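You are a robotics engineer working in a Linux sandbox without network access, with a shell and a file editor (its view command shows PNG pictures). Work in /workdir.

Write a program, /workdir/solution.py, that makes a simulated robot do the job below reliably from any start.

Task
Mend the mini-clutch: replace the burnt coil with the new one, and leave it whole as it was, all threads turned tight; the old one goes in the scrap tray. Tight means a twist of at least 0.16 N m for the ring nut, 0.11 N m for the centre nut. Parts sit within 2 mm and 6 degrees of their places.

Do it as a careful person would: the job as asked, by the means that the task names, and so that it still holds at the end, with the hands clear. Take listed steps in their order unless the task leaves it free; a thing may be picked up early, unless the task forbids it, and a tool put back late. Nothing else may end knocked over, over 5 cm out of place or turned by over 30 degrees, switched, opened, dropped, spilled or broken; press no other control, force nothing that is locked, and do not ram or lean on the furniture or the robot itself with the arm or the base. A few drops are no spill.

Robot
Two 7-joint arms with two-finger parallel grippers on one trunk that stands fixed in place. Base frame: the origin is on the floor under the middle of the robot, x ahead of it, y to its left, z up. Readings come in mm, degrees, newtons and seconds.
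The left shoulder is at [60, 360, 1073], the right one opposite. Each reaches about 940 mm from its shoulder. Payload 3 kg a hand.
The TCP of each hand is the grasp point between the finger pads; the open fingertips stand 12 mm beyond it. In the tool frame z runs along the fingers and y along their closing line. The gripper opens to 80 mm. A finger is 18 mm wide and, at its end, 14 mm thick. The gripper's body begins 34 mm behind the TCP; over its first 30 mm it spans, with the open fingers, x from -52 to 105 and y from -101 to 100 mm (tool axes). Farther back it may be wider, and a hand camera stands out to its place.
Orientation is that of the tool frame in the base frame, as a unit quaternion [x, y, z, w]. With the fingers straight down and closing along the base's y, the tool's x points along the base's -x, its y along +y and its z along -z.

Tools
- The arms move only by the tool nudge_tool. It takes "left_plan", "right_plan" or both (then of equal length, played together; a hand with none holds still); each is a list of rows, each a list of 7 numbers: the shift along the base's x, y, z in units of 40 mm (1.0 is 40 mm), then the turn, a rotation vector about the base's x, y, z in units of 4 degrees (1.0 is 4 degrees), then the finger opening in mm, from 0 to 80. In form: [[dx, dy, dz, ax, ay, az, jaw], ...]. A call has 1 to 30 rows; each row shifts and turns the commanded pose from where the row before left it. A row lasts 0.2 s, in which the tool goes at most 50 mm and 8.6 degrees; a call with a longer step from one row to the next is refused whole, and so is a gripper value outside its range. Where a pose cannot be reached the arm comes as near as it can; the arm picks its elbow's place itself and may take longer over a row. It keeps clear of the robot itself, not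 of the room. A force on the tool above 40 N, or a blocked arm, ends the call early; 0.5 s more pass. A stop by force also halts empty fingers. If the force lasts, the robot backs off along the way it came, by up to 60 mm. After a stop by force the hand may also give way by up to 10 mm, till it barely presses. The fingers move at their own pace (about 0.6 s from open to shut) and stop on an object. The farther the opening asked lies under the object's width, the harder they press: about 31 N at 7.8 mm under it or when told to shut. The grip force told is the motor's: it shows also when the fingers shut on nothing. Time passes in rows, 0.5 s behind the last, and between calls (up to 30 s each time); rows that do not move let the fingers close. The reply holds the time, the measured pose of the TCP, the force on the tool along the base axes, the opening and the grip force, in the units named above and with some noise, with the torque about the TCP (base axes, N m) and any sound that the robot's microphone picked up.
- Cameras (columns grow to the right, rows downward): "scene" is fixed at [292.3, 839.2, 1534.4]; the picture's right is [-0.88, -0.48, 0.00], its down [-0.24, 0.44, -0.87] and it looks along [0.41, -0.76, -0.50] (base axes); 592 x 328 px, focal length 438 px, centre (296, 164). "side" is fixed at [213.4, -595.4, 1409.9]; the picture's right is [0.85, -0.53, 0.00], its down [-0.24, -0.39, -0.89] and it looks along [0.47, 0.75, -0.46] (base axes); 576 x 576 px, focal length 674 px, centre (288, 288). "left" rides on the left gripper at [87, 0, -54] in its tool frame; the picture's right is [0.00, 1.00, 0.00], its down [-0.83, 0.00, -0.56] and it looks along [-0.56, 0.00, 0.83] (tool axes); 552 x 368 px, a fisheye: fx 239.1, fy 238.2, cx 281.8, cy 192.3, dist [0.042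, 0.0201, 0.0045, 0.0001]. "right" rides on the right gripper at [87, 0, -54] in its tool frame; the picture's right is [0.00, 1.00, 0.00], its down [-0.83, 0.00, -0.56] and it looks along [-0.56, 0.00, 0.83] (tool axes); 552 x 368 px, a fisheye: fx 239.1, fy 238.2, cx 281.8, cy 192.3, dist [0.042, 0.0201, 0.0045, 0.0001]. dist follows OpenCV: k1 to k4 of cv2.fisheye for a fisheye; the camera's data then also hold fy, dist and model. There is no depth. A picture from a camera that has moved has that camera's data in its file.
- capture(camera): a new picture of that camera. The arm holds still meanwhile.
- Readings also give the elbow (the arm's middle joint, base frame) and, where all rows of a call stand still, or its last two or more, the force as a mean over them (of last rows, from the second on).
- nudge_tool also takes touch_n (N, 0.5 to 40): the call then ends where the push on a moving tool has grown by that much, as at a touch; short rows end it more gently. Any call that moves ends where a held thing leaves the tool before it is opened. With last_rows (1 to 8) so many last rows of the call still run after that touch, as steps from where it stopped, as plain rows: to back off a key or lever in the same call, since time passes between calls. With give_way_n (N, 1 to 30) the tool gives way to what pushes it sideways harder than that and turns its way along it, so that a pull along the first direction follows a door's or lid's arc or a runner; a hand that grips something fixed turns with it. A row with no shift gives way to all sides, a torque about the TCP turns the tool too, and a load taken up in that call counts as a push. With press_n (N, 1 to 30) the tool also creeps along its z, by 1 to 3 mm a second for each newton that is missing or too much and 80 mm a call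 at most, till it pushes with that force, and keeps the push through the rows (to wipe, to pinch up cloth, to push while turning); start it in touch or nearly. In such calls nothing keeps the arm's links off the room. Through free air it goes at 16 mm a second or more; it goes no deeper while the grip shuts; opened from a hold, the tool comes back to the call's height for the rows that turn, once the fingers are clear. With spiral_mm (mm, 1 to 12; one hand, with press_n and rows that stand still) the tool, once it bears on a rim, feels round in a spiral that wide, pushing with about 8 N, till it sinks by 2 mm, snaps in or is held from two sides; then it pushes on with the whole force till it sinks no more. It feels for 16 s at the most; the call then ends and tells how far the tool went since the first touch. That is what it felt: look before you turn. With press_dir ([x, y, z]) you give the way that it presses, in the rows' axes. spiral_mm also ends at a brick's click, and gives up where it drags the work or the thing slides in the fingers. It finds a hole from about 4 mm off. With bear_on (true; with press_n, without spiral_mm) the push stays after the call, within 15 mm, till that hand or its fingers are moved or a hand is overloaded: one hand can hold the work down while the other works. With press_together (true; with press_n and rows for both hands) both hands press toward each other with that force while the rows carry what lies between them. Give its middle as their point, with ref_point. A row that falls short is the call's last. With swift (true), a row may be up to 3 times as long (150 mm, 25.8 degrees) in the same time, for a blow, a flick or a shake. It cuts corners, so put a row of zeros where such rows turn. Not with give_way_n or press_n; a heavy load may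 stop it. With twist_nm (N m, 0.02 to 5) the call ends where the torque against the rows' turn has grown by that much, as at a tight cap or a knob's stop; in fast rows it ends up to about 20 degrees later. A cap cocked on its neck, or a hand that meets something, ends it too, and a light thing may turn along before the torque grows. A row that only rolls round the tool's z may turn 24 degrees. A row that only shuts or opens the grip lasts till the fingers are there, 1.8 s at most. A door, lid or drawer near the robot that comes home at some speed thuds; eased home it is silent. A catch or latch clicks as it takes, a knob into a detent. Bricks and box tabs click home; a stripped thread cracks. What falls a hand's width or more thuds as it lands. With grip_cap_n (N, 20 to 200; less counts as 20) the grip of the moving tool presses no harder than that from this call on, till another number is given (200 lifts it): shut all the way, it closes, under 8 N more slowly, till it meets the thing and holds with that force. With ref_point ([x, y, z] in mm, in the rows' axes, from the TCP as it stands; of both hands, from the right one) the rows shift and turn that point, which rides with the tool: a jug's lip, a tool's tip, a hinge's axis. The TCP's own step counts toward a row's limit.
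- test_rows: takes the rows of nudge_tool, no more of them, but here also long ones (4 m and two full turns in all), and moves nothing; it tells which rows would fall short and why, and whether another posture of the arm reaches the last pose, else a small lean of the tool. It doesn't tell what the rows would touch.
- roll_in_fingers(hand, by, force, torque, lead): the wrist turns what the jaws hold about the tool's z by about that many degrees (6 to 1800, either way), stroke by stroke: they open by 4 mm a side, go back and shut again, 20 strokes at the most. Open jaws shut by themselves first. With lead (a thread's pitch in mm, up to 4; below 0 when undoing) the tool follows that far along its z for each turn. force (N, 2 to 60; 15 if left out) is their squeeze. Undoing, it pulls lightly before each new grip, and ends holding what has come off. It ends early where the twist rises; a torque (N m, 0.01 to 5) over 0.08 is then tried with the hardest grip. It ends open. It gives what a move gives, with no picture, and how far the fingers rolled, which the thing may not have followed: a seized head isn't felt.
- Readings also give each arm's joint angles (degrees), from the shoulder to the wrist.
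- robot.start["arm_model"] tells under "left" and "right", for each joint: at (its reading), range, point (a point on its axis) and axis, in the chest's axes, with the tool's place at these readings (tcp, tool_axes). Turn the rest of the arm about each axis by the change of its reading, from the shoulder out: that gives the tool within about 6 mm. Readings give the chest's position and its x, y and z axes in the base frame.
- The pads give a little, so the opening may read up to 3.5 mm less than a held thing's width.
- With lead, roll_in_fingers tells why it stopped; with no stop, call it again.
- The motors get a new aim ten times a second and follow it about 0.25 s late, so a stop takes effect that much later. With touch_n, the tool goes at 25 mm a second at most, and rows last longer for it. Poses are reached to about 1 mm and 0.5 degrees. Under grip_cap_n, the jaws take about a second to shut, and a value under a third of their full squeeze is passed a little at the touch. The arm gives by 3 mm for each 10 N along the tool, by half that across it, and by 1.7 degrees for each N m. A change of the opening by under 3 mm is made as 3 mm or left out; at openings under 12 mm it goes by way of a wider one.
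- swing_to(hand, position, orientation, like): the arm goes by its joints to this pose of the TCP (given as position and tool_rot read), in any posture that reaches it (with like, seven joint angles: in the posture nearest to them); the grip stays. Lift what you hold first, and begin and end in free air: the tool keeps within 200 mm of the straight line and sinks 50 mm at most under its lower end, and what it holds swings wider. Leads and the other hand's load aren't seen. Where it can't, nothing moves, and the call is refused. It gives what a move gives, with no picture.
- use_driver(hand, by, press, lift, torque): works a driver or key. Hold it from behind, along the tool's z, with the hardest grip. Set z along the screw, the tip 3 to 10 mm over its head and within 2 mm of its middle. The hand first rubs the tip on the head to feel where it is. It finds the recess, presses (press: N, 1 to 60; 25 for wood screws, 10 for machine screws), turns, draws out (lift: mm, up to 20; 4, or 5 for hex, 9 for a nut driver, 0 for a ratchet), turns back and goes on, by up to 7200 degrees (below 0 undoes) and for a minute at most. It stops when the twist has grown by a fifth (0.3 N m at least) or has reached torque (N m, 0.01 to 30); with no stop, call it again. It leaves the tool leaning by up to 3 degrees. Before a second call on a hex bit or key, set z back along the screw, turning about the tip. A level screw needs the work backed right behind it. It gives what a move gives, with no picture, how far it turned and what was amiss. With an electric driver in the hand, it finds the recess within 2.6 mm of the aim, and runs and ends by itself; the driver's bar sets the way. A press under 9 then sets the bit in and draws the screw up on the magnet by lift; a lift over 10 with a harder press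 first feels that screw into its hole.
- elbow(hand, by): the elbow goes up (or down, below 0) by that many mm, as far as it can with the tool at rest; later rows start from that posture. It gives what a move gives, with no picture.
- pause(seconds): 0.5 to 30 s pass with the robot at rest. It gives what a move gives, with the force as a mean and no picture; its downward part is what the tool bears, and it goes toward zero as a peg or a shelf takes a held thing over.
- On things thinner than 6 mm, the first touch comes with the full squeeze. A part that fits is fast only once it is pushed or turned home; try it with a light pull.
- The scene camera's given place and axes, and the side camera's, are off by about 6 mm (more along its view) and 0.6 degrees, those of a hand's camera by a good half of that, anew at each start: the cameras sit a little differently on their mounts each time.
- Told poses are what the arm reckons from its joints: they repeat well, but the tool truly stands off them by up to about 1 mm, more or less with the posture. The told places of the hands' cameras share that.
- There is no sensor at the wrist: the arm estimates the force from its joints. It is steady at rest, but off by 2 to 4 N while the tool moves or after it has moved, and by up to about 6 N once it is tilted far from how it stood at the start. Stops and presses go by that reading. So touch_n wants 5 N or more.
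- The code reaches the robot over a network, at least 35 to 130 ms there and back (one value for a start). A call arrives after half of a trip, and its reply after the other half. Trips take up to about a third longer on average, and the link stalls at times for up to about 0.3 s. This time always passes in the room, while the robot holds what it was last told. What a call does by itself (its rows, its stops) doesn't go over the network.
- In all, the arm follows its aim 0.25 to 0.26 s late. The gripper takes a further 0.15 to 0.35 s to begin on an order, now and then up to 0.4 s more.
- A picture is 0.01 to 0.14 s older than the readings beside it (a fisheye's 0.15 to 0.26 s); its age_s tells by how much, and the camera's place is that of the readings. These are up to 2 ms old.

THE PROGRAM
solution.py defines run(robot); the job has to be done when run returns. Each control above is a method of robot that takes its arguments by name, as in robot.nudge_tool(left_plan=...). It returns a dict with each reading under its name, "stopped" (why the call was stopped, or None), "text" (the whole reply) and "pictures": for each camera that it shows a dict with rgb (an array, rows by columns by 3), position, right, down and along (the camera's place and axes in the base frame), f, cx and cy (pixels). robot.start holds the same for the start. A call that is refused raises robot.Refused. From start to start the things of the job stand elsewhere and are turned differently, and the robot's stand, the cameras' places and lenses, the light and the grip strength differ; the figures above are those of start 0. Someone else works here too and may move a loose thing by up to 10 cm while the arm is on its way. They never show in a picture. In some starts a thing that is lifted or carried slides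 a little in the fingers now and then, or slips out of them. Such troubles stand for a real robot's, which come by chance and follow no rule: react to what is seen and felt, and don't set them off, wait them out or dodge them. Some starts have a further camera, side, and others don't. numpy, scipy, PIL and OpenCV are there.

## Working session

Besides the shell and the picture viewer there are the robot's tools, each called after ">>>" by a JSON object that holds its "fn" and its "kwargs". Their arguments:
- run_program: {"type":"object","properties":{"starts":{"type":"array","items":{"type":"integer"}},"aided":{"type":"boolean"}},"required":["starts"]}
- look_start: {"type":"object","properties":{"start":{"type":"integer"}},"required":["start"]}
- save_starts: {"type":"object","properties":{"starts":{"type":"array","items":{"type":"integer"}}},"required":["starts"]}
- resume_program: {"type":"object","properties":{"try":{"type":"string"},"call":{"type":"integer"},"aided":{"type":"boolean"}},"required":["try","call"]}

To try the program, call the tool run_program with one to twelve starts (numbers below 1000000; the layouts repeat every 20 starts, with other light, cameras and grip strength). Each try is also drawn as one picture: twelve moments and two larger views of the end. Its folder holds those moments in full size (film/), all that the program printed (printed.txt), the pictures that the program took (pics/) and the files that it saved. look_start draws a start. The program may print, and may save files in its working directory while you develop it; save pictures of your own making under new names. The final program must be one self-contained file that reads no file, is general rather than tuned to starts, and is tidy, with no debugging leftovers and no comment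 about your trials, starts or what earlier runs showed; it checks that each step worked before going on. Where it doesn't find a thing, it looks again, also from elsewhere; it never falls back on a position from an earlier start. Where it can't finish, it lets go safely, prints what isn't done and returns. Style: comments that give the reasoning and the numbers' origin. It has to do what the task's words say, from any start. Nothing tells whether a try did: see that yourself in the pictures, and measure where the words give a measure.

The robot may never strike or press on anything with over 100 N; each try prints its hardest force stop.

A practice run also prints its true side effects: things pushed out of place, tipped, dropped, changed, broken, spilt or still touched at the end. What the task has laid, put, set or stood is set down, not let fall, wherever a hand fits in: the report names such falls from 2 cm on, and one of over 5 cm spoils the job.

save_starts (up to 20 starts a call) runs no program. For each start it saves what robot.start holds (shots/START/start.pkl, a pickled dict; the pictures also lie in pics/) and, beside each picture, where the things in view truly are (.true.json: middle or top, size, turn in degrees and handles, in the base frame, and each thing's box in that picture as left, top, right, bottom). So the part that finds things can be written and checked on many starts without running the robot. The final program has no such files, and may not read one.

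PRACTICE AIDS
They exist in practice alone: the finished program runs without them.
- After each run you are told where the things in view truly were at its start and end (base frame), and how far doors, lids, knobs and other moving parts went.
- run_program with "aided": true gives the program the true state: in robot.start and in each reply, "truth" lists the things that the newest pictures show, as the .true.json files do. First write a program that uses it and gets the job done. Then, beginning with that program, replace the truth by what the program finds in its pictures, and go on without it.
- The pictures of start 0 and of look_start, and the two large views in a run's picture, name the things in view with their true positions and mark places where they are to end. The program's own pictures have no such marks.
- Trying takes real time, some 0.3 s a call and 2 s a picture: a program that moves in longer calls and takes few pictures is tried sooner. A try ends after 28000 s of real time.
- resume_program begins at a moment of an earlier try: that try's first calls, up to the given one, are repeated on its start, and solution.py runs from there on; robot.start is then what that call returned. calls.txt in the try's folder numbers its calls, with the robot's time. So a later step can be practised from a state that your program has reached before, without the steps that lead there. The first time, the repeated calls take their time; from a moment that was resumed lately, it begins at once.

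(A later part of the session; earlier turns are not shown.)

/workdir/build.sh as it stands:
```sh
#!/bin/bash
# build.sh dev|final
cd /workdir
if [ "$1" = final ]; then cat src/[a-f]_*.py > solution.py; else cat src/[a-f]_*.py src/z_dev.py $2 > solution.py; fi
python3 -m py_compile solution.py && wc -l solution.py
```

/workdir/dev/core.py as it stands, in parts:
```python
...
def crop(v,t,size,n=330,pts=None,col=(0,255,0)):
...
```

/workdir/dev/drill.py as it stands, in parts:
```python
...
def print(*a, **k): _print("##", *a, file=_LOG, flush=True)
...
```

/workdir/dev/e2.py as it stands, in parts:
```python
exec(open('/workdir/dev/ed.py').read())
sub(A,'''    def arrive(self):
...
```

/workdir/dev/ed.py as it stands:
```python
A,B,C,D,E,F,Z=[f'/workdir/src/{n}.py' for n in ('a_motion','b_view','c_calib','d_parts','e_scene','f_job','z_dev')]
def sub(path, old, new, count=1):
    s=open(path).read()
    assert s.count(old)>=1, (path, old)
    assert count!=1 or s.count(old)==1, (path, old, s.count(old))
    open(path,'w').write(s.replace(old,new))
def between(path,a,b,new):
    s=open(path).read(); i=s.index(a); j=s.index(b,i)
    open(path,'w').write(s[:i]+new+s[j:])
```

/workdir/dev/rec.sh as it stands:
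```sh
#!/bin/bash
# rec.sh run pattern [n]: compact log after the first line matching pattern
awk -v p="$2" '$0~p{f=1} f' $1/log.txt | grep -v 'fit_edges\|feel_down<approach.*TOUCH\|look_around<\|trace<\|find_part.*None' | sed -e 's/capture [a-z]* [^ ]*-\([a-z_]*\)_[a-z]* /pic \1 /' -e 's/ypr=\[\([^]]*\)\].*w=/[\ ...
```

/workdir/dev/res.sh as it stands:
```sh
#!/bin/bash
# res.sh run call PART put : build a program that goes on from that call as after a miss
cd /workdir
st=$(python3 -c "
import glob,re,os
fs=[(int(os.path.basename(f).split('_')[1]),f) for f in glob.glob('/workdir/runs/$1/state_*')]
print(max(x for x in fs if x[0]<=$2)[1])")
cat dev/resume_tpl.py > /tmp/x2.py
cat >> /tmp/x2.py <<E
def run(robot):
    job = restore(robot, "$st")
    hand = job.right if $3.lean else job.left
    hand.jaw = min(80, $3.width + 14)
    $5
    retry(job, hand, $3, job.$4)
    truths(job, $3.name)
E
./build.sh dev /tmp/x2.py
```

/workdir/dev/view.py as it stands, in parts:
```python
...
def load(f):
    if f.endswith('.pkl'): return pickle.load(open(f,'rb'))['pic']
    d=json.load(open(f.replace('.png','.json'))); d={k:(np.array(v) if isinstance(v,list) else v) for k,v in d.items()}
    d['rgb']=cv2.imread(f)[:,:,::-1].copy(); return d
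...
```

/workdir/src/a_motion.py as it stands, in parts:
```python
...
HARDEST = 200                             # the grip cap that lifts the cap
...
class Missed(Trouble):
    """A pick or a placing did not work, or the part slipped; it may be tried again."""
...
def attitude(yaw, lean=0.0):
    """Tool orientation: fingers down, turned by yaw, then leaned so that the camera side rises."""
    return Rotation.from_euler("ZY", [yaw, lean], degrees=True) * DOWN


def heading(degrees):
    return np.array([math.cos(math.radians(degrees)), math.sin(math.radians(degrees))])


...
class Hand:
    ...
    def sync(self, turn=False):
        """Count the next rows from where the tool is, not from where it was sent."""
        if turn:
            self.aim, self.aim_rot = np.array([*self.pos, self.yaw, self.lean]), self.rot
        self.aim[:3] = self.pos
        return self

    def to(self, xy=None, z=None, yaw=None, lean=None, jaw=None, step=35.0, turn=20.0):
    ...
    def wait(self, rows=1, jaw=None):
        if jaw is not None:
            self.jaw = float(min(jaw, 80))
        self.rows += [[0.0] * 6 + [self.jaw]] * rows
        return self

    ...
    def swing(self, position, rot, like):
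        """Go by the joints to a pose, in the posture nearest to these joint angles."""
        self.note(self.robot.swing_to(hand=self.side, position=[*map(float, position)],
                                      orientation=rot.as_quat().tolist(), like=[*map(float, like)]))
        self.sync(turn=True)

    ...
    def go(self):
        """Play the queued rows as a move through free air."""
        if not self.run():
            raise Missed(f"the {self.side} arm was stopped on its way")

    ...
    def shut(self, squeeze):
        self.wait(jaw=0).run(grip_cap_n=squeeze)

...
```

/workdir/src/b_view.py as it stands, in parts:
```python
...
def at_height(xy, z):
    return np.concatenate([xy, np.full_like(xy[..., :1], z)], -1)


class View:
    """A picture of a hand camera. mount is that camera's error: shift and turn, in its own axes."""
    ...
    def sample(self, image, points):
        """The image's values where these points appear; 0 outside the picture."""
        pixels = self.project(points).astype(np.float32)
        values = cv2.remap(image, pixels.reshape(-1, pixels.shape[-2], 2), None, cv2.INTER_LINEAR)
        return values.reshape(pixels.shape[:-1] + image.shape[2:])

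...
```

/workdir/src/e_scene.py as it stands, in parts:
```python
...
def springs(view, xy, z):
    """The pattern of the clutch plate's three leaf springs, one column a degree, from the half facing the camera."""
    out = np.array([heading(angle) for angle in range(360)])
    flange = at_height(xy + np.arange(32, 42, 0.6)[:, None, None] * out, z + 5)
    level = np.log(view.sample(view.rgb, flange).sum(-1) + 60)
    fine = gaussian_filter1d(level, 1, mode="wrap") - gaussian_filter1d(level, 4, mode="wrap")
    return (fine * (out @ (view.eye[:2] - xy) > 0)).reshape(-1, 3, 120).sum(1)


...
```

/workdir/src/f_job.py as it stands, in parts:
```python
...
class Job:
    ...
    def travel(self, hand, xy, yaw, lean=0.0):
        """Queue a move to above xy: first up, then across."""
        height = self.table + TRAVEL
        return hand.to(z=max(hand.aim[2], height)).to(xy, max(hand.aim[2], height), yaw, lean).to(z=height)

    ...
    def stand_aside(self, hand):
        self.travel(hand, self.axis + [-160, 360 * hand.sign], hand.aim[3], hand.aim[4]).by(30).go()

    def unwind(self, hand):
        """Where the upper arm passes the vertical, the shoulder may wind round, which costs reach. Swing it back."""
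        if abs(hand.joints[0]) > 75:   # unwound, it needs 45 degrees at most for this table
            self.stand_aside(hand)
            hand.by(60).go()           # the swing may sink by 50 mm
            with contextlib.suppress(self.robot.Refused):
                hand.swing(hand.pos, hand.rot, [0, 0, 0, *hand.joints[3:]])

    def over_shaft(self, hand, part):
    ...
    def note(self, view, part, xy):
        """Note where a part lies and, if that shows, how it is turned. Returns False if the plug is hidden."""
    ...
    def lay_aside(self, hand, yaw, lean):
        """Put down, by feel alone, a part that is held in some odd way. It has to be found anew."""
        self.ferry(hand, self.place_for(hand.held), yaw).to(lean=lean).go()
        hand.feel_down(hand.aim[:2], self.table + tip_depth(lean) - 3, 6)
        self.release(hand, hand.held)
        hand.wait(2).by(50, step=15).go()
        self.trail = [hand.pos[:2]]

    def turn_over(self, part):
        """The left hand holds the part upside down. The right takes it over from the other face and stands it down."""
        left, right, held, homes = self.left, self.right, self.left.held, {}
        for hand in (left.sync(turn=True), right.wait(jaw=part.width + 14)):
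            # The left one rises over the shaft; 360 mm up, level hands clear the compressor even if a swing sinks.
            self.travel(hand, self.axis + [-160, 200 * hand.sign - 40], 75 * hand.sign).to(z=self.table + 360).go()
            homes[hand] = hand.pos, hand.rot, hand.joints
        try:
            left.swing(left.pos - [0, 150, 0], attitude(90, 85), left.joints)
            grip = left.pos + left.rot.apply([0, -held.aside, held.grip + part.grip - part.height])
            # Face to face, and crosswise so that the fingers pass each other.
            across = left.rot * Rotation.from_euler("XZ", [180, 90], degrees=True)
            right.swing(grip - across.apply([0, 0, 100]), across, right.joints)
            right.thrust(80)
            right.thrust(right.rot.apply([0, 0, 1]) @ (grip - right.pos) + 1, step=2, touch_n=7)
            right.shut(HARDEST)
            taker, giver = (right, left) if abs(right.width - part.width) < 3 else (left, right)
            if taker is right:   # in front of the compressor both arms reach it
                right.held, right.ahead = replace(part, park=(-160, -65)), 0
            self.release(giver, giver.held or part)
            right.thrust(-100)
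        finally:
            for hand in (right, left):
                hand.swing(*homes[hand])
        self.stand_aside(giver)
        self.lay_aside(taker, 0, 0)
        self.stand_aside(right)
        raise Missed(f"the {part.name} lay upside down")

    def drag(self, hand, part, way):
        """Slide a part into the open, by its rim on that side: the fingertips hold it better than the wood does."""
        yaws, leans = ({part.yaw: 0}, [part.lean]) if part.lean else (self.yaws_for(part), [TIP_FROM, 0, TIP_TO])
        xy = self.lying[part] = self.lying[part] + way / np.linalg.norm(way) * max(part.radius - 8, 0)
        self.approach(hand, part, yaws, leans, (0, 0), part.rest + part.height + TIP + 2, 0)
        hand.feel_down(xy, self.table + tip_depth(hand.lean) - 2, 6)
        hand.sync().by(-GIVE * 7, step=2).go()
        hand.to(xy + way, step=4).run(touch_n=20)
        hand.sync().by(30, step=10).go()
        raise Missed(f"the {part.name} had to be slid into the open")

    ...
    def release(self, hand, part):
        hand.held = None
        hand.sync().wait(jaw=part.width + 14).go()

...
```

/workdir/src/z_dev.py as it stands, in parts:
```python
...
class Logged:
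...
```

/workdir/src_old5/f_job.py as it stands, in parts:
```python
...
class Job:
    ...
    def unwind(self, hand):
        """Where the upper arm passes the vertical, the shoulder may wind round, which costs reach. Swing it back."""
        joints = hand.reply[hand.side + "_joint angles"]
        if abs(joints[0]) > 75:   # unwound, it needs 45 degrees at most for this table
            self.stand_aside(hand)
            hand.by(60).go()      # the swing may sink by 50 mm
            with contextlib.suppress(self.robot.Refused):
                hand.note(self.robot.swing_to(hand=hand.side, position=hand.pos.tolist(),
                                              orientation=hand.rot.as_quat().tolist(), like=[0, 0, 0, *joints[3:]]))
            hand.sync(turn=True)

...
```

```bash
cd /workdir && dev/rec.sh runs/057_start101 'resumed' 110 | grep -v "settle<"
```

```text
## resumed; trying again
3 pic look_around []
 >> find_part clutch plate [625.55 414.85]
5 pic look_around []
 >> find_part clutch plate [626.65 414.6 ]
 >> turn_between -38
 >> search clutch plate [626.65 414.6 ]
6 approach<way_up clutchplate l jaw=0 p=[668.5, 413.9, 1103.0] [0. 0.1 0.1] w=0.0 
7 feel_down<approach clutchplate l jaw=0 {'touch_n': 8} p=[668.8, 414.3, 953.1] [0. 0.1 0.1] w=0.0 
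8 feel_down<approach clutchplate l jaw=0 {'touch_n': 8} p=[668.7, 414.4, 917.2] [0. 0.2 0.1] w=0.0 
 >> approach clutch plate yaw 0
9 feel_down<way_up clutchplate l jaw=0 {'touch_n': 6} p=[669.3, 414.5, 878.2] [0. 0.1 0.1] w=0.0 TOUCH 
10 feel_down<way_up clutchplate l jaw=0 {'touch_n': 6} p=[668.9, 414.4, 878.1] [0. 0.2 0.1] w=0.0 TOUCH 
11 way_up<trace clutchplate l jaw=0 p=[668.4, 414.1, 908.3] [0. 0.1 0.1] w=0.0 
12 approach<pick_from_table clutchplate l jaw=33 p=[643.9, 444.4, 1102.7] [-30.2 -0.1 0. ] w=33.1 
13 feel_down<approach clutchplate l jaw=33 {'touch_n': 8} p=[644.2, 444.4, 955.7] [-30.2 -0.1 0. ] w=33.1 
14 feel_down<approach clutchplate l jaw=33 {'touch_n': 8} p=[643.9, 444.3, 901.5] [-30.2 -0.1 0. ] w=33.1 
 >> approach clutch plate yaw -30
15 look_closely<pick_from_table clutchplate l jaw=33 p=[626.7, 414.2, 909.1] [-30.2 -0.1 0. ] w=33.1 
16 pic look_closely [('clutch plate', [625.0, 415.0, 853.0], 121.0, 180)]
 >> find_part clutch plate [625.5 416.25]
17 look_closely<pick_from_table clutchplate l jaw=33 p=[623.9, 416.5, 908.7] [-30.2 -0.1 0. ] w=33.1 
18 pic look_closely [('clutch plate', [625.0, 415.0, 853.0], 121.0, 180)]
 >> find_part clutch plate [625.47 416.31]
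24 feel_down<grasp clutchplate l jaw=33 {'touch_n': 7} p=[640.8, 446.0, 861.3] [-30.2 -0.1 0. ] w=33.1 
25 shut<clasp clutchplate l jaw=0 {'grip_cap_n': 200} p=[641.7, 447.3, 861.0] [-30.1 -0.1 -0.1] w=19.1 
 >> grasp clutch plate ahead -0.21 w 19.1
26 pick_from_table<trace clutchplate l jaw=0 p=[640.9, 447.3, 910.8] [-30.2 0. 0.1] w=19.1 
27 turn_over<trace clutchplate l jaw=0 p=[559.7, 249.5, 1201.5] [74.6 -0.1 -0.2] w=19.1 
28 turn_over<trace clutchplate r jaw=72 p=[558.9, -167.9, 1131.8] [-35.5 -0.1 -0.1] w=72.0 
29 turn_over<trace clutchplate r jaw=72 p=[558.8, -148.2, 1200.5] [-75.2 0. 0. ] w=72.0 
30 swing<turn_over clutchplate l jaw=0 {'hand': 'left', 'position': [559.7, 99.5, 1201.5], 'orientation': [-0.5213338044735969, 0.521333804473597, -0.4777144171082609, -0
31 swing<turn_over clutchplate r jaw=0 {'hand': 'right', 'position': [594.2099293234618, -18.68296841460902, 1191.6806058617715], 'orientation': [-0.6767803775324626, -0.
32 thrust<turn_over clutchplate r jaw=72 p=[594.0, 61.4, 1198.9] [179.9 -0.1 -94.8] w=72.0 
33 thrust<turn_over clutchplate r jaw=72 {'touch_n': 7} p=[594.1, 81.7, 1200.0] [179.9 -0.1 -94.8] w=72.0 
34 shut<turn_over clutchplate r jaw=0 {'grip_cap_n': 200} p=[594.0, 82.0, 1200.0] [179.9 -0.1 -94.9] w=57.6 
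35 release<turn_over clutchplate l jaw=33 p=[559.8, 99.7, 1201.6] [90. 85.1 0. ] w=33.1 
36 thrust<turn_over clutchplate r jaw=0 p=[593.7, -17.5, 1192.1] [179.9 -0.1 -94.8] w=57.6 
37 swing<turn_over clutchplate r jaw=0 {'hand': 'right', 'position': [558.8, -148.2, 1200.5], 'orientation': [0.6101940725775273, 0.7922519761990192, 0.0, 0.0], 'like': [
38 swing<turn_over clutchplate l jaw=0 {'hand': 'left', 'position': [559.7, 249.5, 1201.5], 'orientation': [-0.6062225245072369, 0.7952919257149395, -0.001000367202157156
39 stand_aside<turn_over clutchplate l jaw=33 p=[559.8, 450.1, 1132.0] [74.7 0.1 0.1] w=33.1 
40 lay_aside<turn_over clutchplate r jaw=0 p=[555.5, 16.6, 914.3] [0.1 0.1 0. ] w=57.6 
41 feel_down<lay_aside clutchplate r jaw=0 {'touch_n': 6} p=[556.3, 16.6, 861.7] [0. 0.2 0. ] w=57.6 TOUCH 
42 feel_down<lay_aside clutchplate r jaw=0 {'touch_n': 6} p=[556.4, 16.7, 861.6] [0. 0.2 0. ] w=57.6 TOUCH 
43 release<lay_aside clutchplate r jaw=72 p=[555.8, 16.6, 861.7] [0. 0.2 0. ] w=71.6 
44 lay_aside<turn_over clutchplate r jaw=72 p=[555.8, 16.6, 911.2] [0.1 0.1 0. ] w=71.6 
45 stand_aside<turn_over clutchplate r jaw=72 p=[559.2, -270.0, 1132.7] [0.1 0.1 0. ] w=71.6 
## the clutch plate lay upside down; trying again
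48 pic look_around [('clutch plate', [557.0, 17.0, 853.0], -59.0, 0)]
 >> find_part clutch plate [558.3 18.4]
 >> find_part clutch plate [555.7 14.95]
 >> search clutch plate [555.7 14.95]
49 approach<way_up clutchplate l jaw=0 p=[598.0, 15.6, 1102.6] [ 0.1 -0. 0.1] w=0.0 
50 feel_down<approach clutchplate l jaw=0 {'touch_n': 8} p=[597.8, 15.5, 952.5] [ 0.1 -0. 0.1] w=0.0 
51 feel_down<approach clutchplate l jaw=0 {'touch_n': 8} p=[598.0, 15.7, 917.3] [ 0.1 -0. 0.1] w=0.0 
 >> approach clutch plate yaw 0
52 feel_down<way_up clutchplate l jaw=0 {'touch_n': 6} p=[597.5, 15.1, 874.0] [ 0.1 -0. 0.1] w=0.0 
53 way_up<trace clutchplate l jaw=0 p=[597.9, 16.0, 904.0] [ 0.1 -0. 0.1] w=0.0 
54 approach<pick_from_table clutchplate l jaw=72 p=[556.0, 15.7, 1103.0] [-30.1 -0.2 0.1] w=71.3 
55 feel_down<approach clutchplate l jaw=72 {'touch_n': 8} p=[555.6, 15.4, 952.6] [-30.1 -0.2 0.1] w=71.3 
56 feel_down<approach clutchplate l jaw=72 {'touch_n': 8} p=[555.2, 15.2, 902.1] [-30.1 -0.1 0. ] w=71.3 
 >> approach clutch plate yaw -30
57 look_closely<pick_from_table clutchplate l jaw=72 p=[556.4, 15.7, 909.8] [-30.1 -0.2 0.1] w=71.3 
58 pic look_closely [('clutch plate', [557.0, 17.0, 853.0], -59.0, 0)]
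 >> find_part clutch plate [559.2 17.05]
 >> turn_between 30
59 look_closely<pick_from_table clutchplate l jaw=72 p=[558.0, 17.7, 909.6] [-30.1 -0.2 0.1] w=71.3 
60 pic look_closely [('clutch plate', [557.0, 17.0, 853.0], -59.0, 0)]
 >> find_part clutch plate [558.42 17.41]
 >> turn_between -43
64 feel_down<grasp clutchplate l jaw=72 {'touch_n': 7} p=[556.7, 17.7, 864.6] [-30.1 -0.2 0.1] w=71.3 
65 shut<clasp clutchplate l jaw=0 {'grip_cap_n': 200} p=[556.5, 17.7, 864.5] [-30.1 -0.2 0.1] w=57.6 
 >> grasp clutch plate ahead 0.16 w 57.6
66 pick_from_table<clutchplate l jaw=0 p=[556.6, 17.9, 914.4] [-30.1 -0.1 0. ] w=57.6 
67 arrive<set_down clutchplate l jaw=0 p=[675.7, 396.9, 913.9] [ 0.2 -0.2 0.2] w=57.6 
70 feel_down<lower clutchplate l jaw=0 {'touch_n': 9} p=[676.5, 396.4, 864.3] [ 0.1 -0.3 0.1] w=57.6 TOUCH 
71 feel_down<lower clutchplate l jaw=0 {'touch_n': 9} p=[676.1, 396.5, 864.2] [0.1 0.1 0. ] w=57.6 TOUCH 
 >> lower clutch plate above -0.3
72 release<set_down clutchplate l jaw=72 p=[676.2, 396.5, 864.3] [0.1 0.1 0. ] w=71.6 
73 set_down<park clutchplate l jaw=72 p=[675.7, 396.6, 908.5] [ 0.1 0.1 -0.1] w=71.6 
74 look_closely<park clutchplate l jaw=72 p=[675.8, 396.5, 908.5] [0.1 0.2 0. ] w=71.6 
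75 pic look_closely [('clutch plate', [677.0, 396.0, 853.0], -29.0, 0)]
 >> find_part clutch plate [678.81 397.55]
 >> park clutch plate [676.26 396.5 ] bias [2.55 1.05]
## OK clutch plate
## TRUTH {'clutch plate': ([677.0, 396.0, 853.0], -29.0, 0)}
```

```bash
cd /workdir && cat > /tmp/sp.py <<'E'
exec(open('/workdir/dev/core.py').read())
st=pickle.load(open(sorted(glob.glob('runs/053_start101/state*clutchplate*'))[0],'rb'))
m=st['hands'][0][0]
ims=[]
for n,xy in ((58,(559.2,17.05)),(60,(558.42,17.41)),(75,(678.81,397.55))):
    d=pickle.load(open(glob.glob(f'runs/057_start101/c{n:03d}_*.pkl')[0],'rb')); v=View(d['pic'],m)
    ims.append(crop(v,[*xy,850],110,400))
    for b in ((0,0),(-1.5,-.5),(-2.5,-1)):
        s=springs(v,np.array(xy)+b,st['table'])
        sc=np.array([(np.roll(st['springs'],t,axis=1)*s).sum() for t in range(-60,60)])
        pk_=[(t-60,round(float(sc[t]),1)) for t in range(120) if sc[t]==max(sc[(t+k)%120] for k in range(-4,5)) and sc[t]>0.4*sc.max()]
        print(n,b,pk_)
f=sorted(glob.glob('runs/053_start101/c*measure*.pkl'))[1]
d=pickle.load(open(f,'rb')); v=View(d['pic'],m); ims.append(crop(v,[*st['axis'],1010],110,400))
cv2.imwrite('/tmp/up.png',np.concatenate(ims,1)[...,::-1])
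E
python3 /tmp/sp.py; for r in runs/052_*; do echo $r $(grep "turn_between" $r/log.txt | awk '{print $3}' | tr '\n' ' '); done
```

```text
58 (0, 0) [(-42, 10.2), (-3, 5.7), (31, 14.1)]
58 (-1.5, -0.5) [(-43, 13.2), (29, 16.9)]
58 (-2.5, -1) [(-44, 13.5), (28, 15.8)]
60 (0, 0) [(-42, 15.9), (31, 17.1)]
60 (-1.5, -0.5) [(-43, 15.8), (29, 16.3)]
60 (-2.5, -1) [(-44, 15.4), (27, 14.6)]
75 (0, 0) [(-59, 21.2), (-12, 10.1)]
75 (-1.5, -0.5) [(-60, 23.1), (-15, 11.3)]
75 (-2.5, -1) [(-16, 9.3), (59, 20.0)]
runs/052_start100 0 0 1
runs/052_start101 -1 -1 1
runs/052_start102 0 0 0
runs/052_start103 -5 -5 0
runs/052_start104 -2 -1 -1
runs/052_start105 -1 -1 1
runs/052_start106 0 -1 0 1
runs/052_start107
runs/052_start108
runs/052_start109 -1 -1 1
runs/052_start110 0 0 0
runs/052_start111 -1 -1 1
```

View /tmp/up.png

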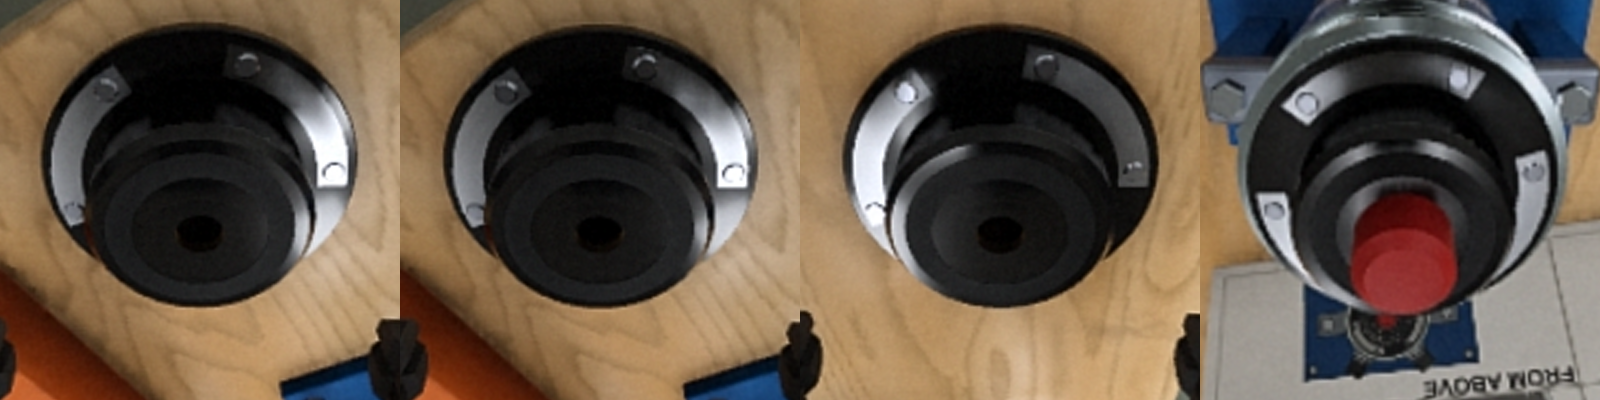

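```bash
cd /workdir && cat > /tmp/sp2.py <<'E'
exec(open('/workdir/dev/core.py').read())
def raw(view, xy, z):
    out = np.array([heading(angle) for angle in range(360)])
    flange = at_height(xy + np.arange(32, 42, 0.6)[:, None, None] * out, z + 5)
    return np.log(view.sample(view.rgb, flange).sum(-1) + 60), (out @ (view.eye[:2] - xy) > 0)
data=[]
for run in sorted(glob.glob('runs/04[1-9]_*')+glob.glob('runs/05[0-3]_*')):
    sts=sorted(glob.glob(run+'/state*'))
    ms=sorted(glob.glob(run+'/c*measure*.pkl'))
    if not sts or len(ms)<2: continue
    try: st=pickle.load(open(sts[0],'rb'))
    except Exception: continue
    m=st['hands'][0][0]
    d=pickle.load(open(ms[1],'rb'))
    t0=[t for t in d.get('truth',[]) if t['name']=='clutch plate']
    if not t0: continue
    ref=raw(View(d['pic'],m),st['axis'],st['table']+160)
    for l in open(run+'/log.txt'):
        mm=re.match(r"(\d+) capture left (\S+) \[\('clutch plate', \[([^\]]*)\], (\S+), (\d+)\)",l)
        if mm and int(mm[5])<3 and ('look_closely' in mm[2] or 'look_at_shaft' in mm[2]):
            c=np.array([float(x) for x in mm[3].split(',')])
            d=pickle.load(open(glob.glob(f'{run}/c{int(mm[1]):03d}_*.pkl')[0],'rb'))
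            v=View(d['pic'],m)
            if np.linalg.norm(v.eye[:2]-c[:2])>110: continue
            data.append((run,mm[1],ref,raw(v,c[:2]+np.random.default_rng(len(data)).normal(0,.8,2),c[2]-13),float(mm[4])-t0[0]['yaw']))
st=pickle.load(open(sorted(glob.glob('runs/053_start101/state*clutchplate*'))[0],'rb')); m=st['hands'][0][0]
d=pickle.load(open(sorted(glob.glob('runs/053_start101/c*measure*.pkl'))[1],'rb')); ref=raw(View(d['pic'],m),st['axis'],st['table']+160)
for n,xy,t in ((58,(557,17),31),(60,(556,16.5),31),(75,(677,396),61)):
    d=pickle.load(open(glob.glob(f'runs/057_start101/c{n:03d}_*.pkl')[0],'rb')); data.append(('057',n,ref,raw(View(d['pic'],m),np.array(xy,float),840),t))
pickle.dump(data,open('/tmp/spd.pk','wb'))
print(len(data))
E
python3 /tmp/sp2.py; cat > /tmp/sp3.py <<'E'
import pickle,numpy as np
from scipy.ndimage import gaussian_filter1d as g
data=pickle.load(open('/tmp/spd.pk','rb'))
print('turned',sum(abs((d[4]+60)%120-60)>8 for d in data))
for s1,s2 in ((1,4),(1,6),(1,8),(1,12),(2,8),(2,12),(1,20)):
  for clip in (9,0.15):
    f=lambda r:(np.clip(g(r[0],s1,mode='wrap')-g(r[0],s2,mode='wrap'),-clip,clip)*r[1]).reshape(-1,3,120).sum(1)
    E=[];R=[]
    for run,n,a,b,t in data:
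        A,B=f(a),f(b)
        sc=np.array([(np.roll(A,k,axis=1)*B).sum() for k in range(-60,60)])
        err=abs((np.arange(-60,60)-t+60)%120-60)
        E.append(err[sc.argmax()]); R.append(sc[err>10].max()/sc[err<=10].max())
    E=np.array(E); print(s1,s2,clip,'bad',(E>6).sum(),'>3',(E>3).sum(),'p90',np.percentile(E,90),'ratio',np.round(np.percentile(R,[50,90,99,100]),2))
E
python3 /tmp/sp3.py
```

```text
230
turned 40
1 4 9 bad 6 >3 19 p90 3.0 ratio [0.33 0.54 1.09 1.2 ]
1 4 0.15 bad 3 >3 12 p90 2.0999999999999943 ratio [0.37 0.56 0.99 1.39]
1 6 9 bad 1 >3 11 p90 3.0 ratio [0.29 0.46 0.8  1.25]
1 6 0.15 bad 2 >3 9 p90 2.0 ratio [0.34 0.53 0.93 1.85]
1 8 9 bad 1 >3 9 p90 2.0999999999999943 ratio [0.28 0.43 0.84 1.35]
1 8 0.15 bad 4 >3 9 p90 2.0 ratio [0.37 0.58 1.1  2.01]
1 12 9 bad 2 >3 9 p90 2.0 ratio [0.35 0.52 0.9  1.21]
1 12 0.15 bad 10 >3 16 p90 3.0 ratio [0.5  0.72 2.1  2.68]
2 8 9 bad 1 >3 8 p90 2.0999999999999943 ratio [0.3  0.46 0.87 1.39]
2 8 0.15 bad 4 >3 10 p90 2.0 ratio [0.37 0.58 1.02 2.07]
2 12 9 bad 2 >3 8 p90 2.0 ratio [0.38 0.57 0.94 1.2 ]
2 12 0.15 bad 9 >3 17 p90 3.0 ratio [0.51 0.74 2.   2.54]
1 20 9 bad 6 >3 13 p90 2.0 ratio [0.47 0.67 1.38 1.79]
1 20 0.15 bad 11 >3 19 p90 3.0 ratio [ 0.58  0.79  3.34 41.31]
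```

```bash
cd /workdir && cat > /tmp/e.py <<'E'
exec(open('/workdir/dev/ed.py').read())
sub(E,'''    fine = gaussian_filter1d(level, 1, mode="wrap") - gaussian_filter1d(level, 4, mode="wrap")
''','''    # This band of degrees keeps the springs' ends and rivets, and drops the glare, which is wider.
    fine = gaussian_filter1d(level, 1, mode="wrap") - gaussian_filter1d(level, 8, mode="wrap")
''')
E
python3 /tmp/e.py && dev/res.sh 053_start102 976 PULLEY park
```

```text
1555 solution.py
```

>>> {"fn": "resume_program", "kwargs": {"try": "053_start102", "call": 980, "aided": true}}

```text
start 102: the program ran to its end; ended at 1756 s after 31 calls; force stops 0; side effects: cl pulley is still touched; picture: runs/058_start102/film.png
truly, at the start (base frame, mm): new coil middle [783.0, -143.0, 852.0], turned -87.0 degrees; six-rib pulley middle [720.0, 90.0, 992.0], turned -90.0 degrees; clutch plate middle [720.0, 90.0, 1013.0], turned -90.0 degrees; dust cap middle [720.0, 90.0, 1036.0], turned -90.0 degrees; burnt coil middle [705.0, 90.0, 982.0], turned -90.0 degrees; scrap top [615.0, -140.0, 844.0], turned -90.0 degrees; leaflet middle [961.0, 188.0, 973.0], turned -90.0 degrees
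truly, at the end (base frame, mm): new coil middle [783.0, -143.0, 852.0], turned -87.0 degrees; six-rib pulley middle [588.0, 243.0, 1197.0], turned -154.0 degrees; gap shim middle [647.0, 114.0, 845.0], turned -103.0 degrees; clutch plate middle [660.0, 434.0, 853.0], turned -140.0 degrees; ring nut middle [634.0, 255.0, 845.0], turned -47.0 degrees; centre nut middle [699.0, 154.0, 855.0], turned -78.0 degrees; dust cap middle [585.0, 389.0, 849.0], turned -23.0 degrees; burnt coil middle [705.0, 90.0, 982.0], turned -89.0 degrees; scrap top [615.0, -140.0, 844.0], turned -90.0 degrees; scrap tray middle [615.0, -140.0, 855.0], turned -90.0 degrees
truly, parts that move: spare ring pliers grip turns from 0 (shut) to 9 (open) degrees: -0 at the start, -0 to -0 on the way, -0 at the end
resumed; trying again
FAIL it found no way there; nothing moved
TRUTH {'six-rib pulley': ([588.0, 243.0, 1197.0], -154.0, 180)}
```

```bash
cd /workdir && grep -v "settle<\|fit_edges" runs/058_start102/log.txt | tail -14 | cut -c1-520; grep "swing<" runs/057_start101/log.txt runs/055_start107/log.txt | cut -c1-420 | grep -o "like.*p=[^F]*"
```

```text
16 capture left retry-_carry2-trace-pick_from_table-look_closely_pulley []
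   >> find_part pulley [717.89 357.65]
21 t=1735.4 feel_down<grasp pulley l n=11 d=[  0.   -0.  -30.4] jaw=49 {'touch_n': 7} p=[738.3, 379.4, 859.8] ypr=[-45.2  -0.2   0.2] F=[-1.0, -0.6, 0.3] T=0.27 w=49.7 g=0.0  
22 t=1736.8 shut<clasp pulley l n=2 d=[ 0.1 -0.6  0.3] jaw=0 {'grip_cap_n': 200} p=[738.4, 378.1, 860.2] ypr=[-45.2  -0.2   0.1] F=[0.2, 0.6, -0.1] T=0.37 w=35.4 g=31.9  
   >> grasp pulley ahead -0.45 w 35.4
23 t=1738.2 pick_from_table<trace pulley l n=4 d=[ 0.  0. 50.] jaw=0  p=[738.6, 378.3, 909.5] ypr=[-45.2  -0.2   0.3] F=[-0.6, 0.1, -7.1] T=0.19 w=35.4 g=31.7  
24 t=1744.2 turn_over<trace pulley l n=27 d=[-178.6 -128.4  290.6] jaw=0  p=[558.8, 250.5, 1200.8] ypr=[74.5  0.1 -0.2] F=[-0.1, -0.1, -7.0] T=-0.02 w=35.4 g=32.2  
25 t=1751.2 turn_over<trace pulley r n=30 d=[  5.7 105.7   0. ] jaw=65  p=[559.1, -169.8, 1131.8] ypr=[-35.4   0.    0.1] F=[-0.6, -0.1, -2.2] T=-0.15 w=65.1 g=0.0  
26 t=1753.7 turn_over<trace pulley r n=10 d=[ 1.1 19.6 68.4] jaw=65  p=[559.9, -150.6, 1200.3] ypr=[-75.    0.3  -0.1] F=[-0.3, 1.9, -0.7] T=-0.19 w=65.1 g=0.0  
   >> REFUSED swing_to {'hand': 'left', 'position': [558.8, 100.5, 1200.8], 'orientation': [-0.5213338044735969, 0.521333804473597, -0.4777144171082609, -0.47771441710826096], 'like': [-21.9, -11.3, 31.1, 110.2, 6.1, 79.3, 82.1]} it found no way there; nothing moved
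28 t=1754.8 swing<turn_over pulley r n=1 d=[0 0 0] jaw=0 {'hand': 'right', 'position': [559.9, -150.6, 1200.3], 'orientation': [0.6090791854414956, 0.7931031101069066, 0.0010001300253554939, -0.003000390076066481], 'like': [-12.0, -4.6, 33.2, 103.9, 2.8, 80.0, 95.7]} p=[559.8, -150.4, 1199.9] ypr=[-75.    0.3  -0.1] F=[-0.3, 2.2, -0.4] T=-0.18 w=65.1 g=0.0  
29 t=1755.6 swing<turn_over pulley l n=1 d=[0 0 0] jaw=0 {'hand': 'left', 'position': [558.8, 250.5, 1200.8], 'orientation': [-0.605107416100383, 0.7961413276295948, -0.002000355094546721, 0.0], 'like': [-21.9, -11.3, 31.1, 110.2, 6.1, 79.3, 82.1]} p=[558.7, 250.6, 1200.8] ypr=[74.5  0.1 -0.2] F=[-2.4, 0.7, -6.0] T=0.19 w=35.4 g=32.1  
## FAIL it found no way there; nothing moved
## TRUTH {'six-rib pulley': ([588.0, 243.0, 1197.0], -154.0, 180)}
like': [-13.0, -10.3, 23.3, 110.0, 4.0, 79.2, 83.8]} p=[559.7, 99.9, 1201.6] ypr=[88.6 85.2 -1.4] 
like': [-11.7, -4.6, 33.3, 104.0, 2.6, 79.9, 96.2]} p=[594.6, -18.6, 1191.8] ypr=[179.9  -0.1 -94.9] 
like': [-11.7, -4.6, 33.3, 104.0, 2.6, 79.9, 96.2]} p=[559.2, -147.8, 1200.3] ypr=[-75.3  -0.1  -0.1] 
like': [-13.0, -10.3, 23.3, 110.0, 4.0, 79.2, 83.8]} p=[559.7, 249.9, 1201.3] ypr=[74.4 -0.  -0.3] 
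like': [8.8, -10.7, -1.9, 111.5, -0.1, 79.0, 82.0]} p=[560.7, 150.8, 1200.5] ypr=[90. 90.  0.] 
like': [-0.1, 0.0, 27.4, 99.4, 0.3, 80.5, 102.2]} p=[591.0, 16.0, 1200.0] ypr=[-179.9   -0.1  -90. ] 
like': [-0.1, 0.0, 27.4, 99.4, 0.3, 80.5, 102.2]} p=[560.4, -100.8, 1201.5] ypr=[-74.7   0.3   0. ] 
like': [8.8, -10.7, -1.9, 111.5, -0.1, 79.0, 82.0]} p=[560.5, 300.2, 1200.1] ypr=[75.2  0.5 -0.1] 
```

```bash
cd /workdir && tail -9 runs/058_start102/calls.txt; cat > /tmp/e.py <<'E'
exec(open('/workdir/dev/ed.py').read())
between(A,'    def swing(self, position, rot, like):','    def go(self):','''    def glide(self, position, rot, step=20, **options):
        """Move straight to any pose, also to one that yaw and lean do not describe."""
        way, turn = position - self.pos, (rot * self.rot.inv()).as_rotvec(degrees=True)
        count = math.ceil(max(1, np.linalg.norm(way) / step, np.linalg.norm(turn) / 6))
        self.rows += [[*map(float, way / count / 40), *map(float, turn / count / 4), self.jaw]] * count
        self.run(**options)
        self.sync(turn=True)

''')
E
cat > /tmp/x3.py <<'E'
def run(robot):
    r = Logged(robot); job = Job(r)
    def rows(hand, legs):
        out = []; p, q = hand.pos, hand.rot
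        for position, rot in legs:
            way, turn = position - p, (rot * q.inv()).as_rotvec(degrees=True); n = 7
            out += [[*map(float, way / n / 40), *map(float, turn / n / 4), float(hand.width)]] * n; p, q = np.array(position), rot
        return out
    L, R = job.left, job.right
    for dy in (-50, 0, 100):
        a = np.array([560, 250 + dy, 1200.]); b = a - [0, 150, 0]
        print("L", dy, robot.test_rows(left_plan=rows(L, [(a, L.rot), (b, attitude(90, 85))]))["text"][:300])
        for roll, yaw in ((90, -75), (-90, 0), (-90, -75)):
            across = attitude(90, 85) * Rotation.from_euler("XZ", [180, roll], degrees=True)
            h = np.array([560, -150 + dy, 1200.]); g = b + [30, -15, 0]
            print("R", dy, roll, yaw, robot.test_rows(right_plan=rows(R, [(h, attitude(yaw)), (g - across.apply([0, 0, 100]), across), (g, across)]))["text"][:300])
E
./build.sh dev /tmp/x3.py
```

```text
1002 1736.8 s nudge_tool
1003 1738.2 s nudge_tool
1004 1744.2 s nudge_tool
1005 1751.2 s nudge_tool
1006 1753.7 s nudge_tool
1007 1754.8 s swing_to
1008 1755.6 s swing_to
1009 1755.6 s capture
1010 1755.7 s capture
1529 solution.py
```

>>> {"fn": "resume_program", "kwargs": {"try": "058_start102", "call": 1006, "aided": true}}

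```text
start 102: the program ran to its end; ended at 1755 s after 12 calls; force stops 0; side effects: cl pulley is still touched; picture: runs/059_start102/film.png
truly, at the start (base frame, mm): new coil middle [783.0, -143.0, 852.0], turned -87.0 degrees; six-rib pulley middle [720.0, 90.0, 992.0], turned -90.0 degrees; clutch plate middle [720.0, 90.0, 1013.0], turned -90.0 degrees; dust cap middle [720.0, 90.0, 1036.0], turned -90.0 degrees; burnt coil middle [705.0, 90.0, 982.0], turned -90.0 degrees; scrap top [615.0, -140.0, 844.0], turned -90.0 degrees; leaflet middle [961.0, 188.0, 973.0], turned -90.0 degrees
truly, at the end (base frame, mm): new coil middle [783.0, -143.0, 852.0], turned -87.0 degrees; six-rib pulley middle [588.0, 243.0, 1197.0], turned -153.0 degrees; gap shim middle [647.0, 114.0, 845.0], turned -103.0 degrees; clutch plate middle [660.0, 434.0, 853.0], turned -140.0 degrees; ring nut middle [634.0, 255.0, 845.0], turned -47.0 degrees; centre nut middle [699.0, 154.0, 855.0], turned -78.0 degrees; dust cap middle [585.0, 389.0, 849.0], turned -23.0 degrees; burnt coil middle [705.0, 90.0, 982.0], turned -89.0 degrees; scrap top [615.0, -140.0, 844.0], turned -90.0 degrees; scrap tray middle [615.0, -140.0, 855.0], turned -90.0 degrees
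L -50 every row is in reach
R -50 90 -75 right hand would fall short: row 12, 13, 14, 15, 16, 17, 18, 19, 20, 21 (row 12: joint 7 at its end (1 is at the shoulder); short by 16.0 mm and 15.0 degrees; another posture of the arm reaches the last pose)
R -50 -90 0 every row is in reach
R -50 -90 -75 every row is in reach
L 0 every row is in reach
R 0 90 -75 right hand would fall short: row 12, 13, 14, 15, 16, 17, 18, 19, 20, 21 (row 12: joint 7 at its end (1 is at the shoulder); short by 21.0 mm and 21.0 degrees; another posture of the arm reaches the last pose)
R 0 -90 0 every row is in reach
R 0 -90 -75 every row is in reach
L 100 every row is in reach
R 100 90 -75 right hand would fall short: row 11, 12, 13, 14, 15, 16, 17, 18, 19, 20, 21 (row 11: joint 7 at its end (1 is at the shoulder); short by 16.0 mm and 15.0 degrees; another posture of the arm reaches the last pose)
R 100 -90 0 every row is in reach
R 100 -90 -75 every row is in reach
```

```bash
cd /workdir && cat >> /tmp/e.py <<'E'
sub(F,'''                hand.swing(hand.pos, hand.rot, [0, 0, 0, *hand.joints[3:]])
''','''                hand.note(self.robot.swing_to(hand=hand.side, position=hand.pos.tolist(), like=[0, 0, 0, *hand.joints[3:]],
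                                              orientation=hand.rot.as_quat().tolist()))
            hand.sync(turn=True)
''')
between(F,'    def turn_over(self, part):','    def drag(self','''    def turn_over(self, part):
        """The left hand holds the part upside down. The right takes it over from the other face and stands it down."""
        left, right, held, homes = self.left, self.right, self.left.held, {}
        for hand, yaw in ((left.sync(turn=True), 75), (right.wait(jaw=part.width + 14), 0)):
            # 340 mm up, the level hands, which are 200 wide, clear the compressor.
            self.travel(hand, self.axis + [-160, 200 * hand.sign - 40], yaw).to(z=self.table + 340).go()
            homes[hand] = hand.pos, hand.rot
        try:
            left.glide(left.pos - [0, 150, 0], attitude(90, 85))
            grip = left.pos + left.rot.apply([0, -held.aside, held.grip + part.grip - part.height])
            # Face to face, and crosswise so that the fingers pass each other.
            across = left.rot * Rotation.from_euler("XZ", [180, -90], degrees=True)
            for back in (100, 20):
                right.glide(grip - across.apply([0, 0, back]), across)
            right.glide(grip, across, step=2, touch_n=7)
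            right.shut(HARDEST)
            taker, giver = (right, left) if abs(right.width - part.width) < 3 else (left, right)
            if taker is right:   # in front of the compressor both arms reach it
                right.held, right.ahead = replace(part, park=(-160, -65)), 0
            self.release(giver, giver.held or part)
            right.glide(grip - across.apply([0, 0, 100]), across)
        finally:
            for hand in (right, left):
                hand.glide(*homes[hand])
        self.stand_aside(giver)
        self.lay_aside(taker, 0, 0)
        self.stand_aside(right)
        raise Missed(f"the {part.name} lay upside down")

''')
sub(F,'''                hand.note(self.robot.swing_to(hand=hand.side, position=hand.pos.tolist(), like=[0, 0, 0, *hand.joints[3:]],
                                              orientation=hand.rot.as_quat().tolist()))
''','''                hand.note(self.robot.swing_to(hand=hand.side, position=hand.pos.tolist(),
                                              orientation=hand.rot.as_quat().tolist(), like=[0, 0, 0, *hand.joints[3:]]))
''')
E
python3 /tmp/e.py && awk 'length>120{print FILENAME": "FNR}' src/[a-f]*.py; dev/res.sh 053_start102 976 PULLEY park
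```

```text
src/f_job.py: 82
1552 solution.py
```

>>> {"fn": "resume_program", "kwargs": {"try": "053_start102", "call": 980, "aided": true}}

```text
start 102: the program ran to its end; ended at 1912 s after 104 calls; force stops 0; side effects: none; picture: runs/060_start102/film.png
truly, at the start (base frame, mm): new coil middle [783.0, -143.0, 852.0], turned -87.0 degrees; six-rib pulley middle [720.0, 90.0, 992.0], turned -90.0 degrees; clutch plate middle [720.0, 90.0, 1013.0], turned -90.0 degrees; dust cap middle [720.0, 90.0, 1036.0], turned -90.0 degrees; burnt coil middle [705.0, 90.0, 982.0], turned -90.0 degrees; scrap top [615.0, -140.0, 844.0], turned -90.0 degrees; leaflet middle [961.0, 188.0, 973.0], turned -90.0 degrees
truly, at the end (base frame, mm): new coil middle [783.0, -143.0, 852.0], turned -87.0 degrees; six-rib pulley middle [734.0, 289.0, 856.0], turned 171.0 degrees; gap shim middle [647.0, 114.0, 845.0], turned -103.0 degrees; clutch plate middle [660.0, 434.0, 853.0], turned -140.0 degrees; ring nut middle [634.0, 255.0, 845.0], turned -47.0 degrees; centre nut middle [699.0, 154.0, 855.0], turned -78.0 degrees; dust cap middle [585.0, 389.0, 849.0], turned -23.0 degrees; burnt coil middle [705.0, 90.0, 982.0], turned -89.0 degrees; scrap top [615.0, -140.0, 844.0], turned -90.0 degrees; leaflet middle [961.0, 188.0, 973.0], turned -90.0 degrees; scrap tray middle [615.0, -140.0, 855.0], turned -90.0 degrees
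resumed; trying again
the pulley lay upside down; trying again
the pulley slipped out of the fingers; trying again
OK pulley
TRUTH {'six-rib pulley': ([734.0, 289.0, 856.0], 171.0, 0)}
```

```bash
cd /workdir && cat > /tmp/e.py <<'E'
exec(open('/workdir/dev/ed.py').read())
between(F,'            with contextlib.suppress(self.robot.Refused):\n                hand.note(','            hand.sync(turn=True)\n','''            pose = {"position": hand.pos.tolist(), "orientation": hand.rot.as_quat().tolist()}
            with contextlib.suppress(self.robot.Refused):
                hand.note(self.robot.swing_to(hand=hand.side, like=[0, 0, 0, *hand.joints[3:]], **pose))
''')
E
python3 /tmp/e.py; sed -n 74,86p src/f_job.py; dev/res.sh 052_start108 366 RING fit
```

```text
    def unwind(self, hand):
        """Where the upper arm passes the vertical, the shoulder may wind round, which costs reach. Swing it back."""
        if abs(hand.joints[0]) > 75:   # unwound, it needs 45 degrees at most for this table
            self.stand_aside(hand)
            hand.by(60).go()           # the swing may sink by 50 mm
            pose = {"position": hand.pos.tolist(), "orientation": hand.rot.as_quat().tolist()}
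            with contextlib.suppress(self.robot.Refused):
                hand.note(self.robot.swing_to(hand=hand.side, like=[0, 0, 0, *hand.joints[3:]], **pose))
            hand.sync(turn=True)

    def over_shaft(self, hand, part):
        """Queue a move to above the shaft, turned to take this part: a coil's plug comes 30 degrees off the middle."""
1552 solution.py
```

>>> {"fn": "resume_program", "kwargs": {"try": "052_start108", "call": 366, "aided": true}}

```text
start 108: the program ran to its end; ended at 1025 s after 154 calls; force stops 1, the hardest at 40 N; side effects: none; picture: runs/061_start108/film.png
truly, at the start (base frame, mm): new coil middle [776.0, -25.0, 852.0], turned -91.0 degrees; six-rib pulley middle [720.0, 190.0, 992.0], turned -90.0 degrees; clutch plate middle [720.0, 190.0, 1013.0], turned -90.0 degrees; dust cap middle [720.0, 190.0, 1036.0], turned -90.0 degrees; burnt coil middle [705.0, 190.0, 982.0], turned -90.0 degrees; scrap top [615.0, -40.0, 844.0], turned -90.0 degrees; scrap tray middle [615.0, -40.0, 855.0], turned -90.0 degrees
truly, at the end (base frame, mm): new coil middle [705.0, 190.0, 982.0], turned -90.0 degrees; six-rib pulley middle [720.0, 190.0, 992.0], turned -90.0 degrees; gap shim middle [595.0, 255.0, 857.0], turned -90.0 degrees; clutch plate middle [676.0, 498.0, 853.0], turned -90.0 degrees; ring nut middle [720.0, 190.0, 1013.0], turned 75.0 degrees; centre nut middle [581.0, 418.0, 845.0], turned 120.0 degrees; dust cap middle [586.0, 488.0, 849.0], turned -107.0 degrees; burnt coil middle [620.0, -42.0, 856.0], turned -100.0 degrees; scrap top [615.0, -40.0, 844.0], turned -90.0 degrees; leaflet middle [954.0, 332.0, 973.0], turned -85.0 degrees; scrap tray middle [615.0, -40.0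, 855.0], turned -90.0 degrees
truly, parts that move: spare ring pliers grip turns from 0 (shut) to 9 (open) degrees: -0 at the start, -0 to -0 on the way, -0 at the end
resumed; trying again
the ring nut is not on the shaft; trying again
the ring nut had to be lifted into the open; trying again
the ring nut lay upside down; trying again
OK ring nut
TRUTH {'ring nut': ([720.0, 190.0, 1013.0], 75.0, 0)}
```

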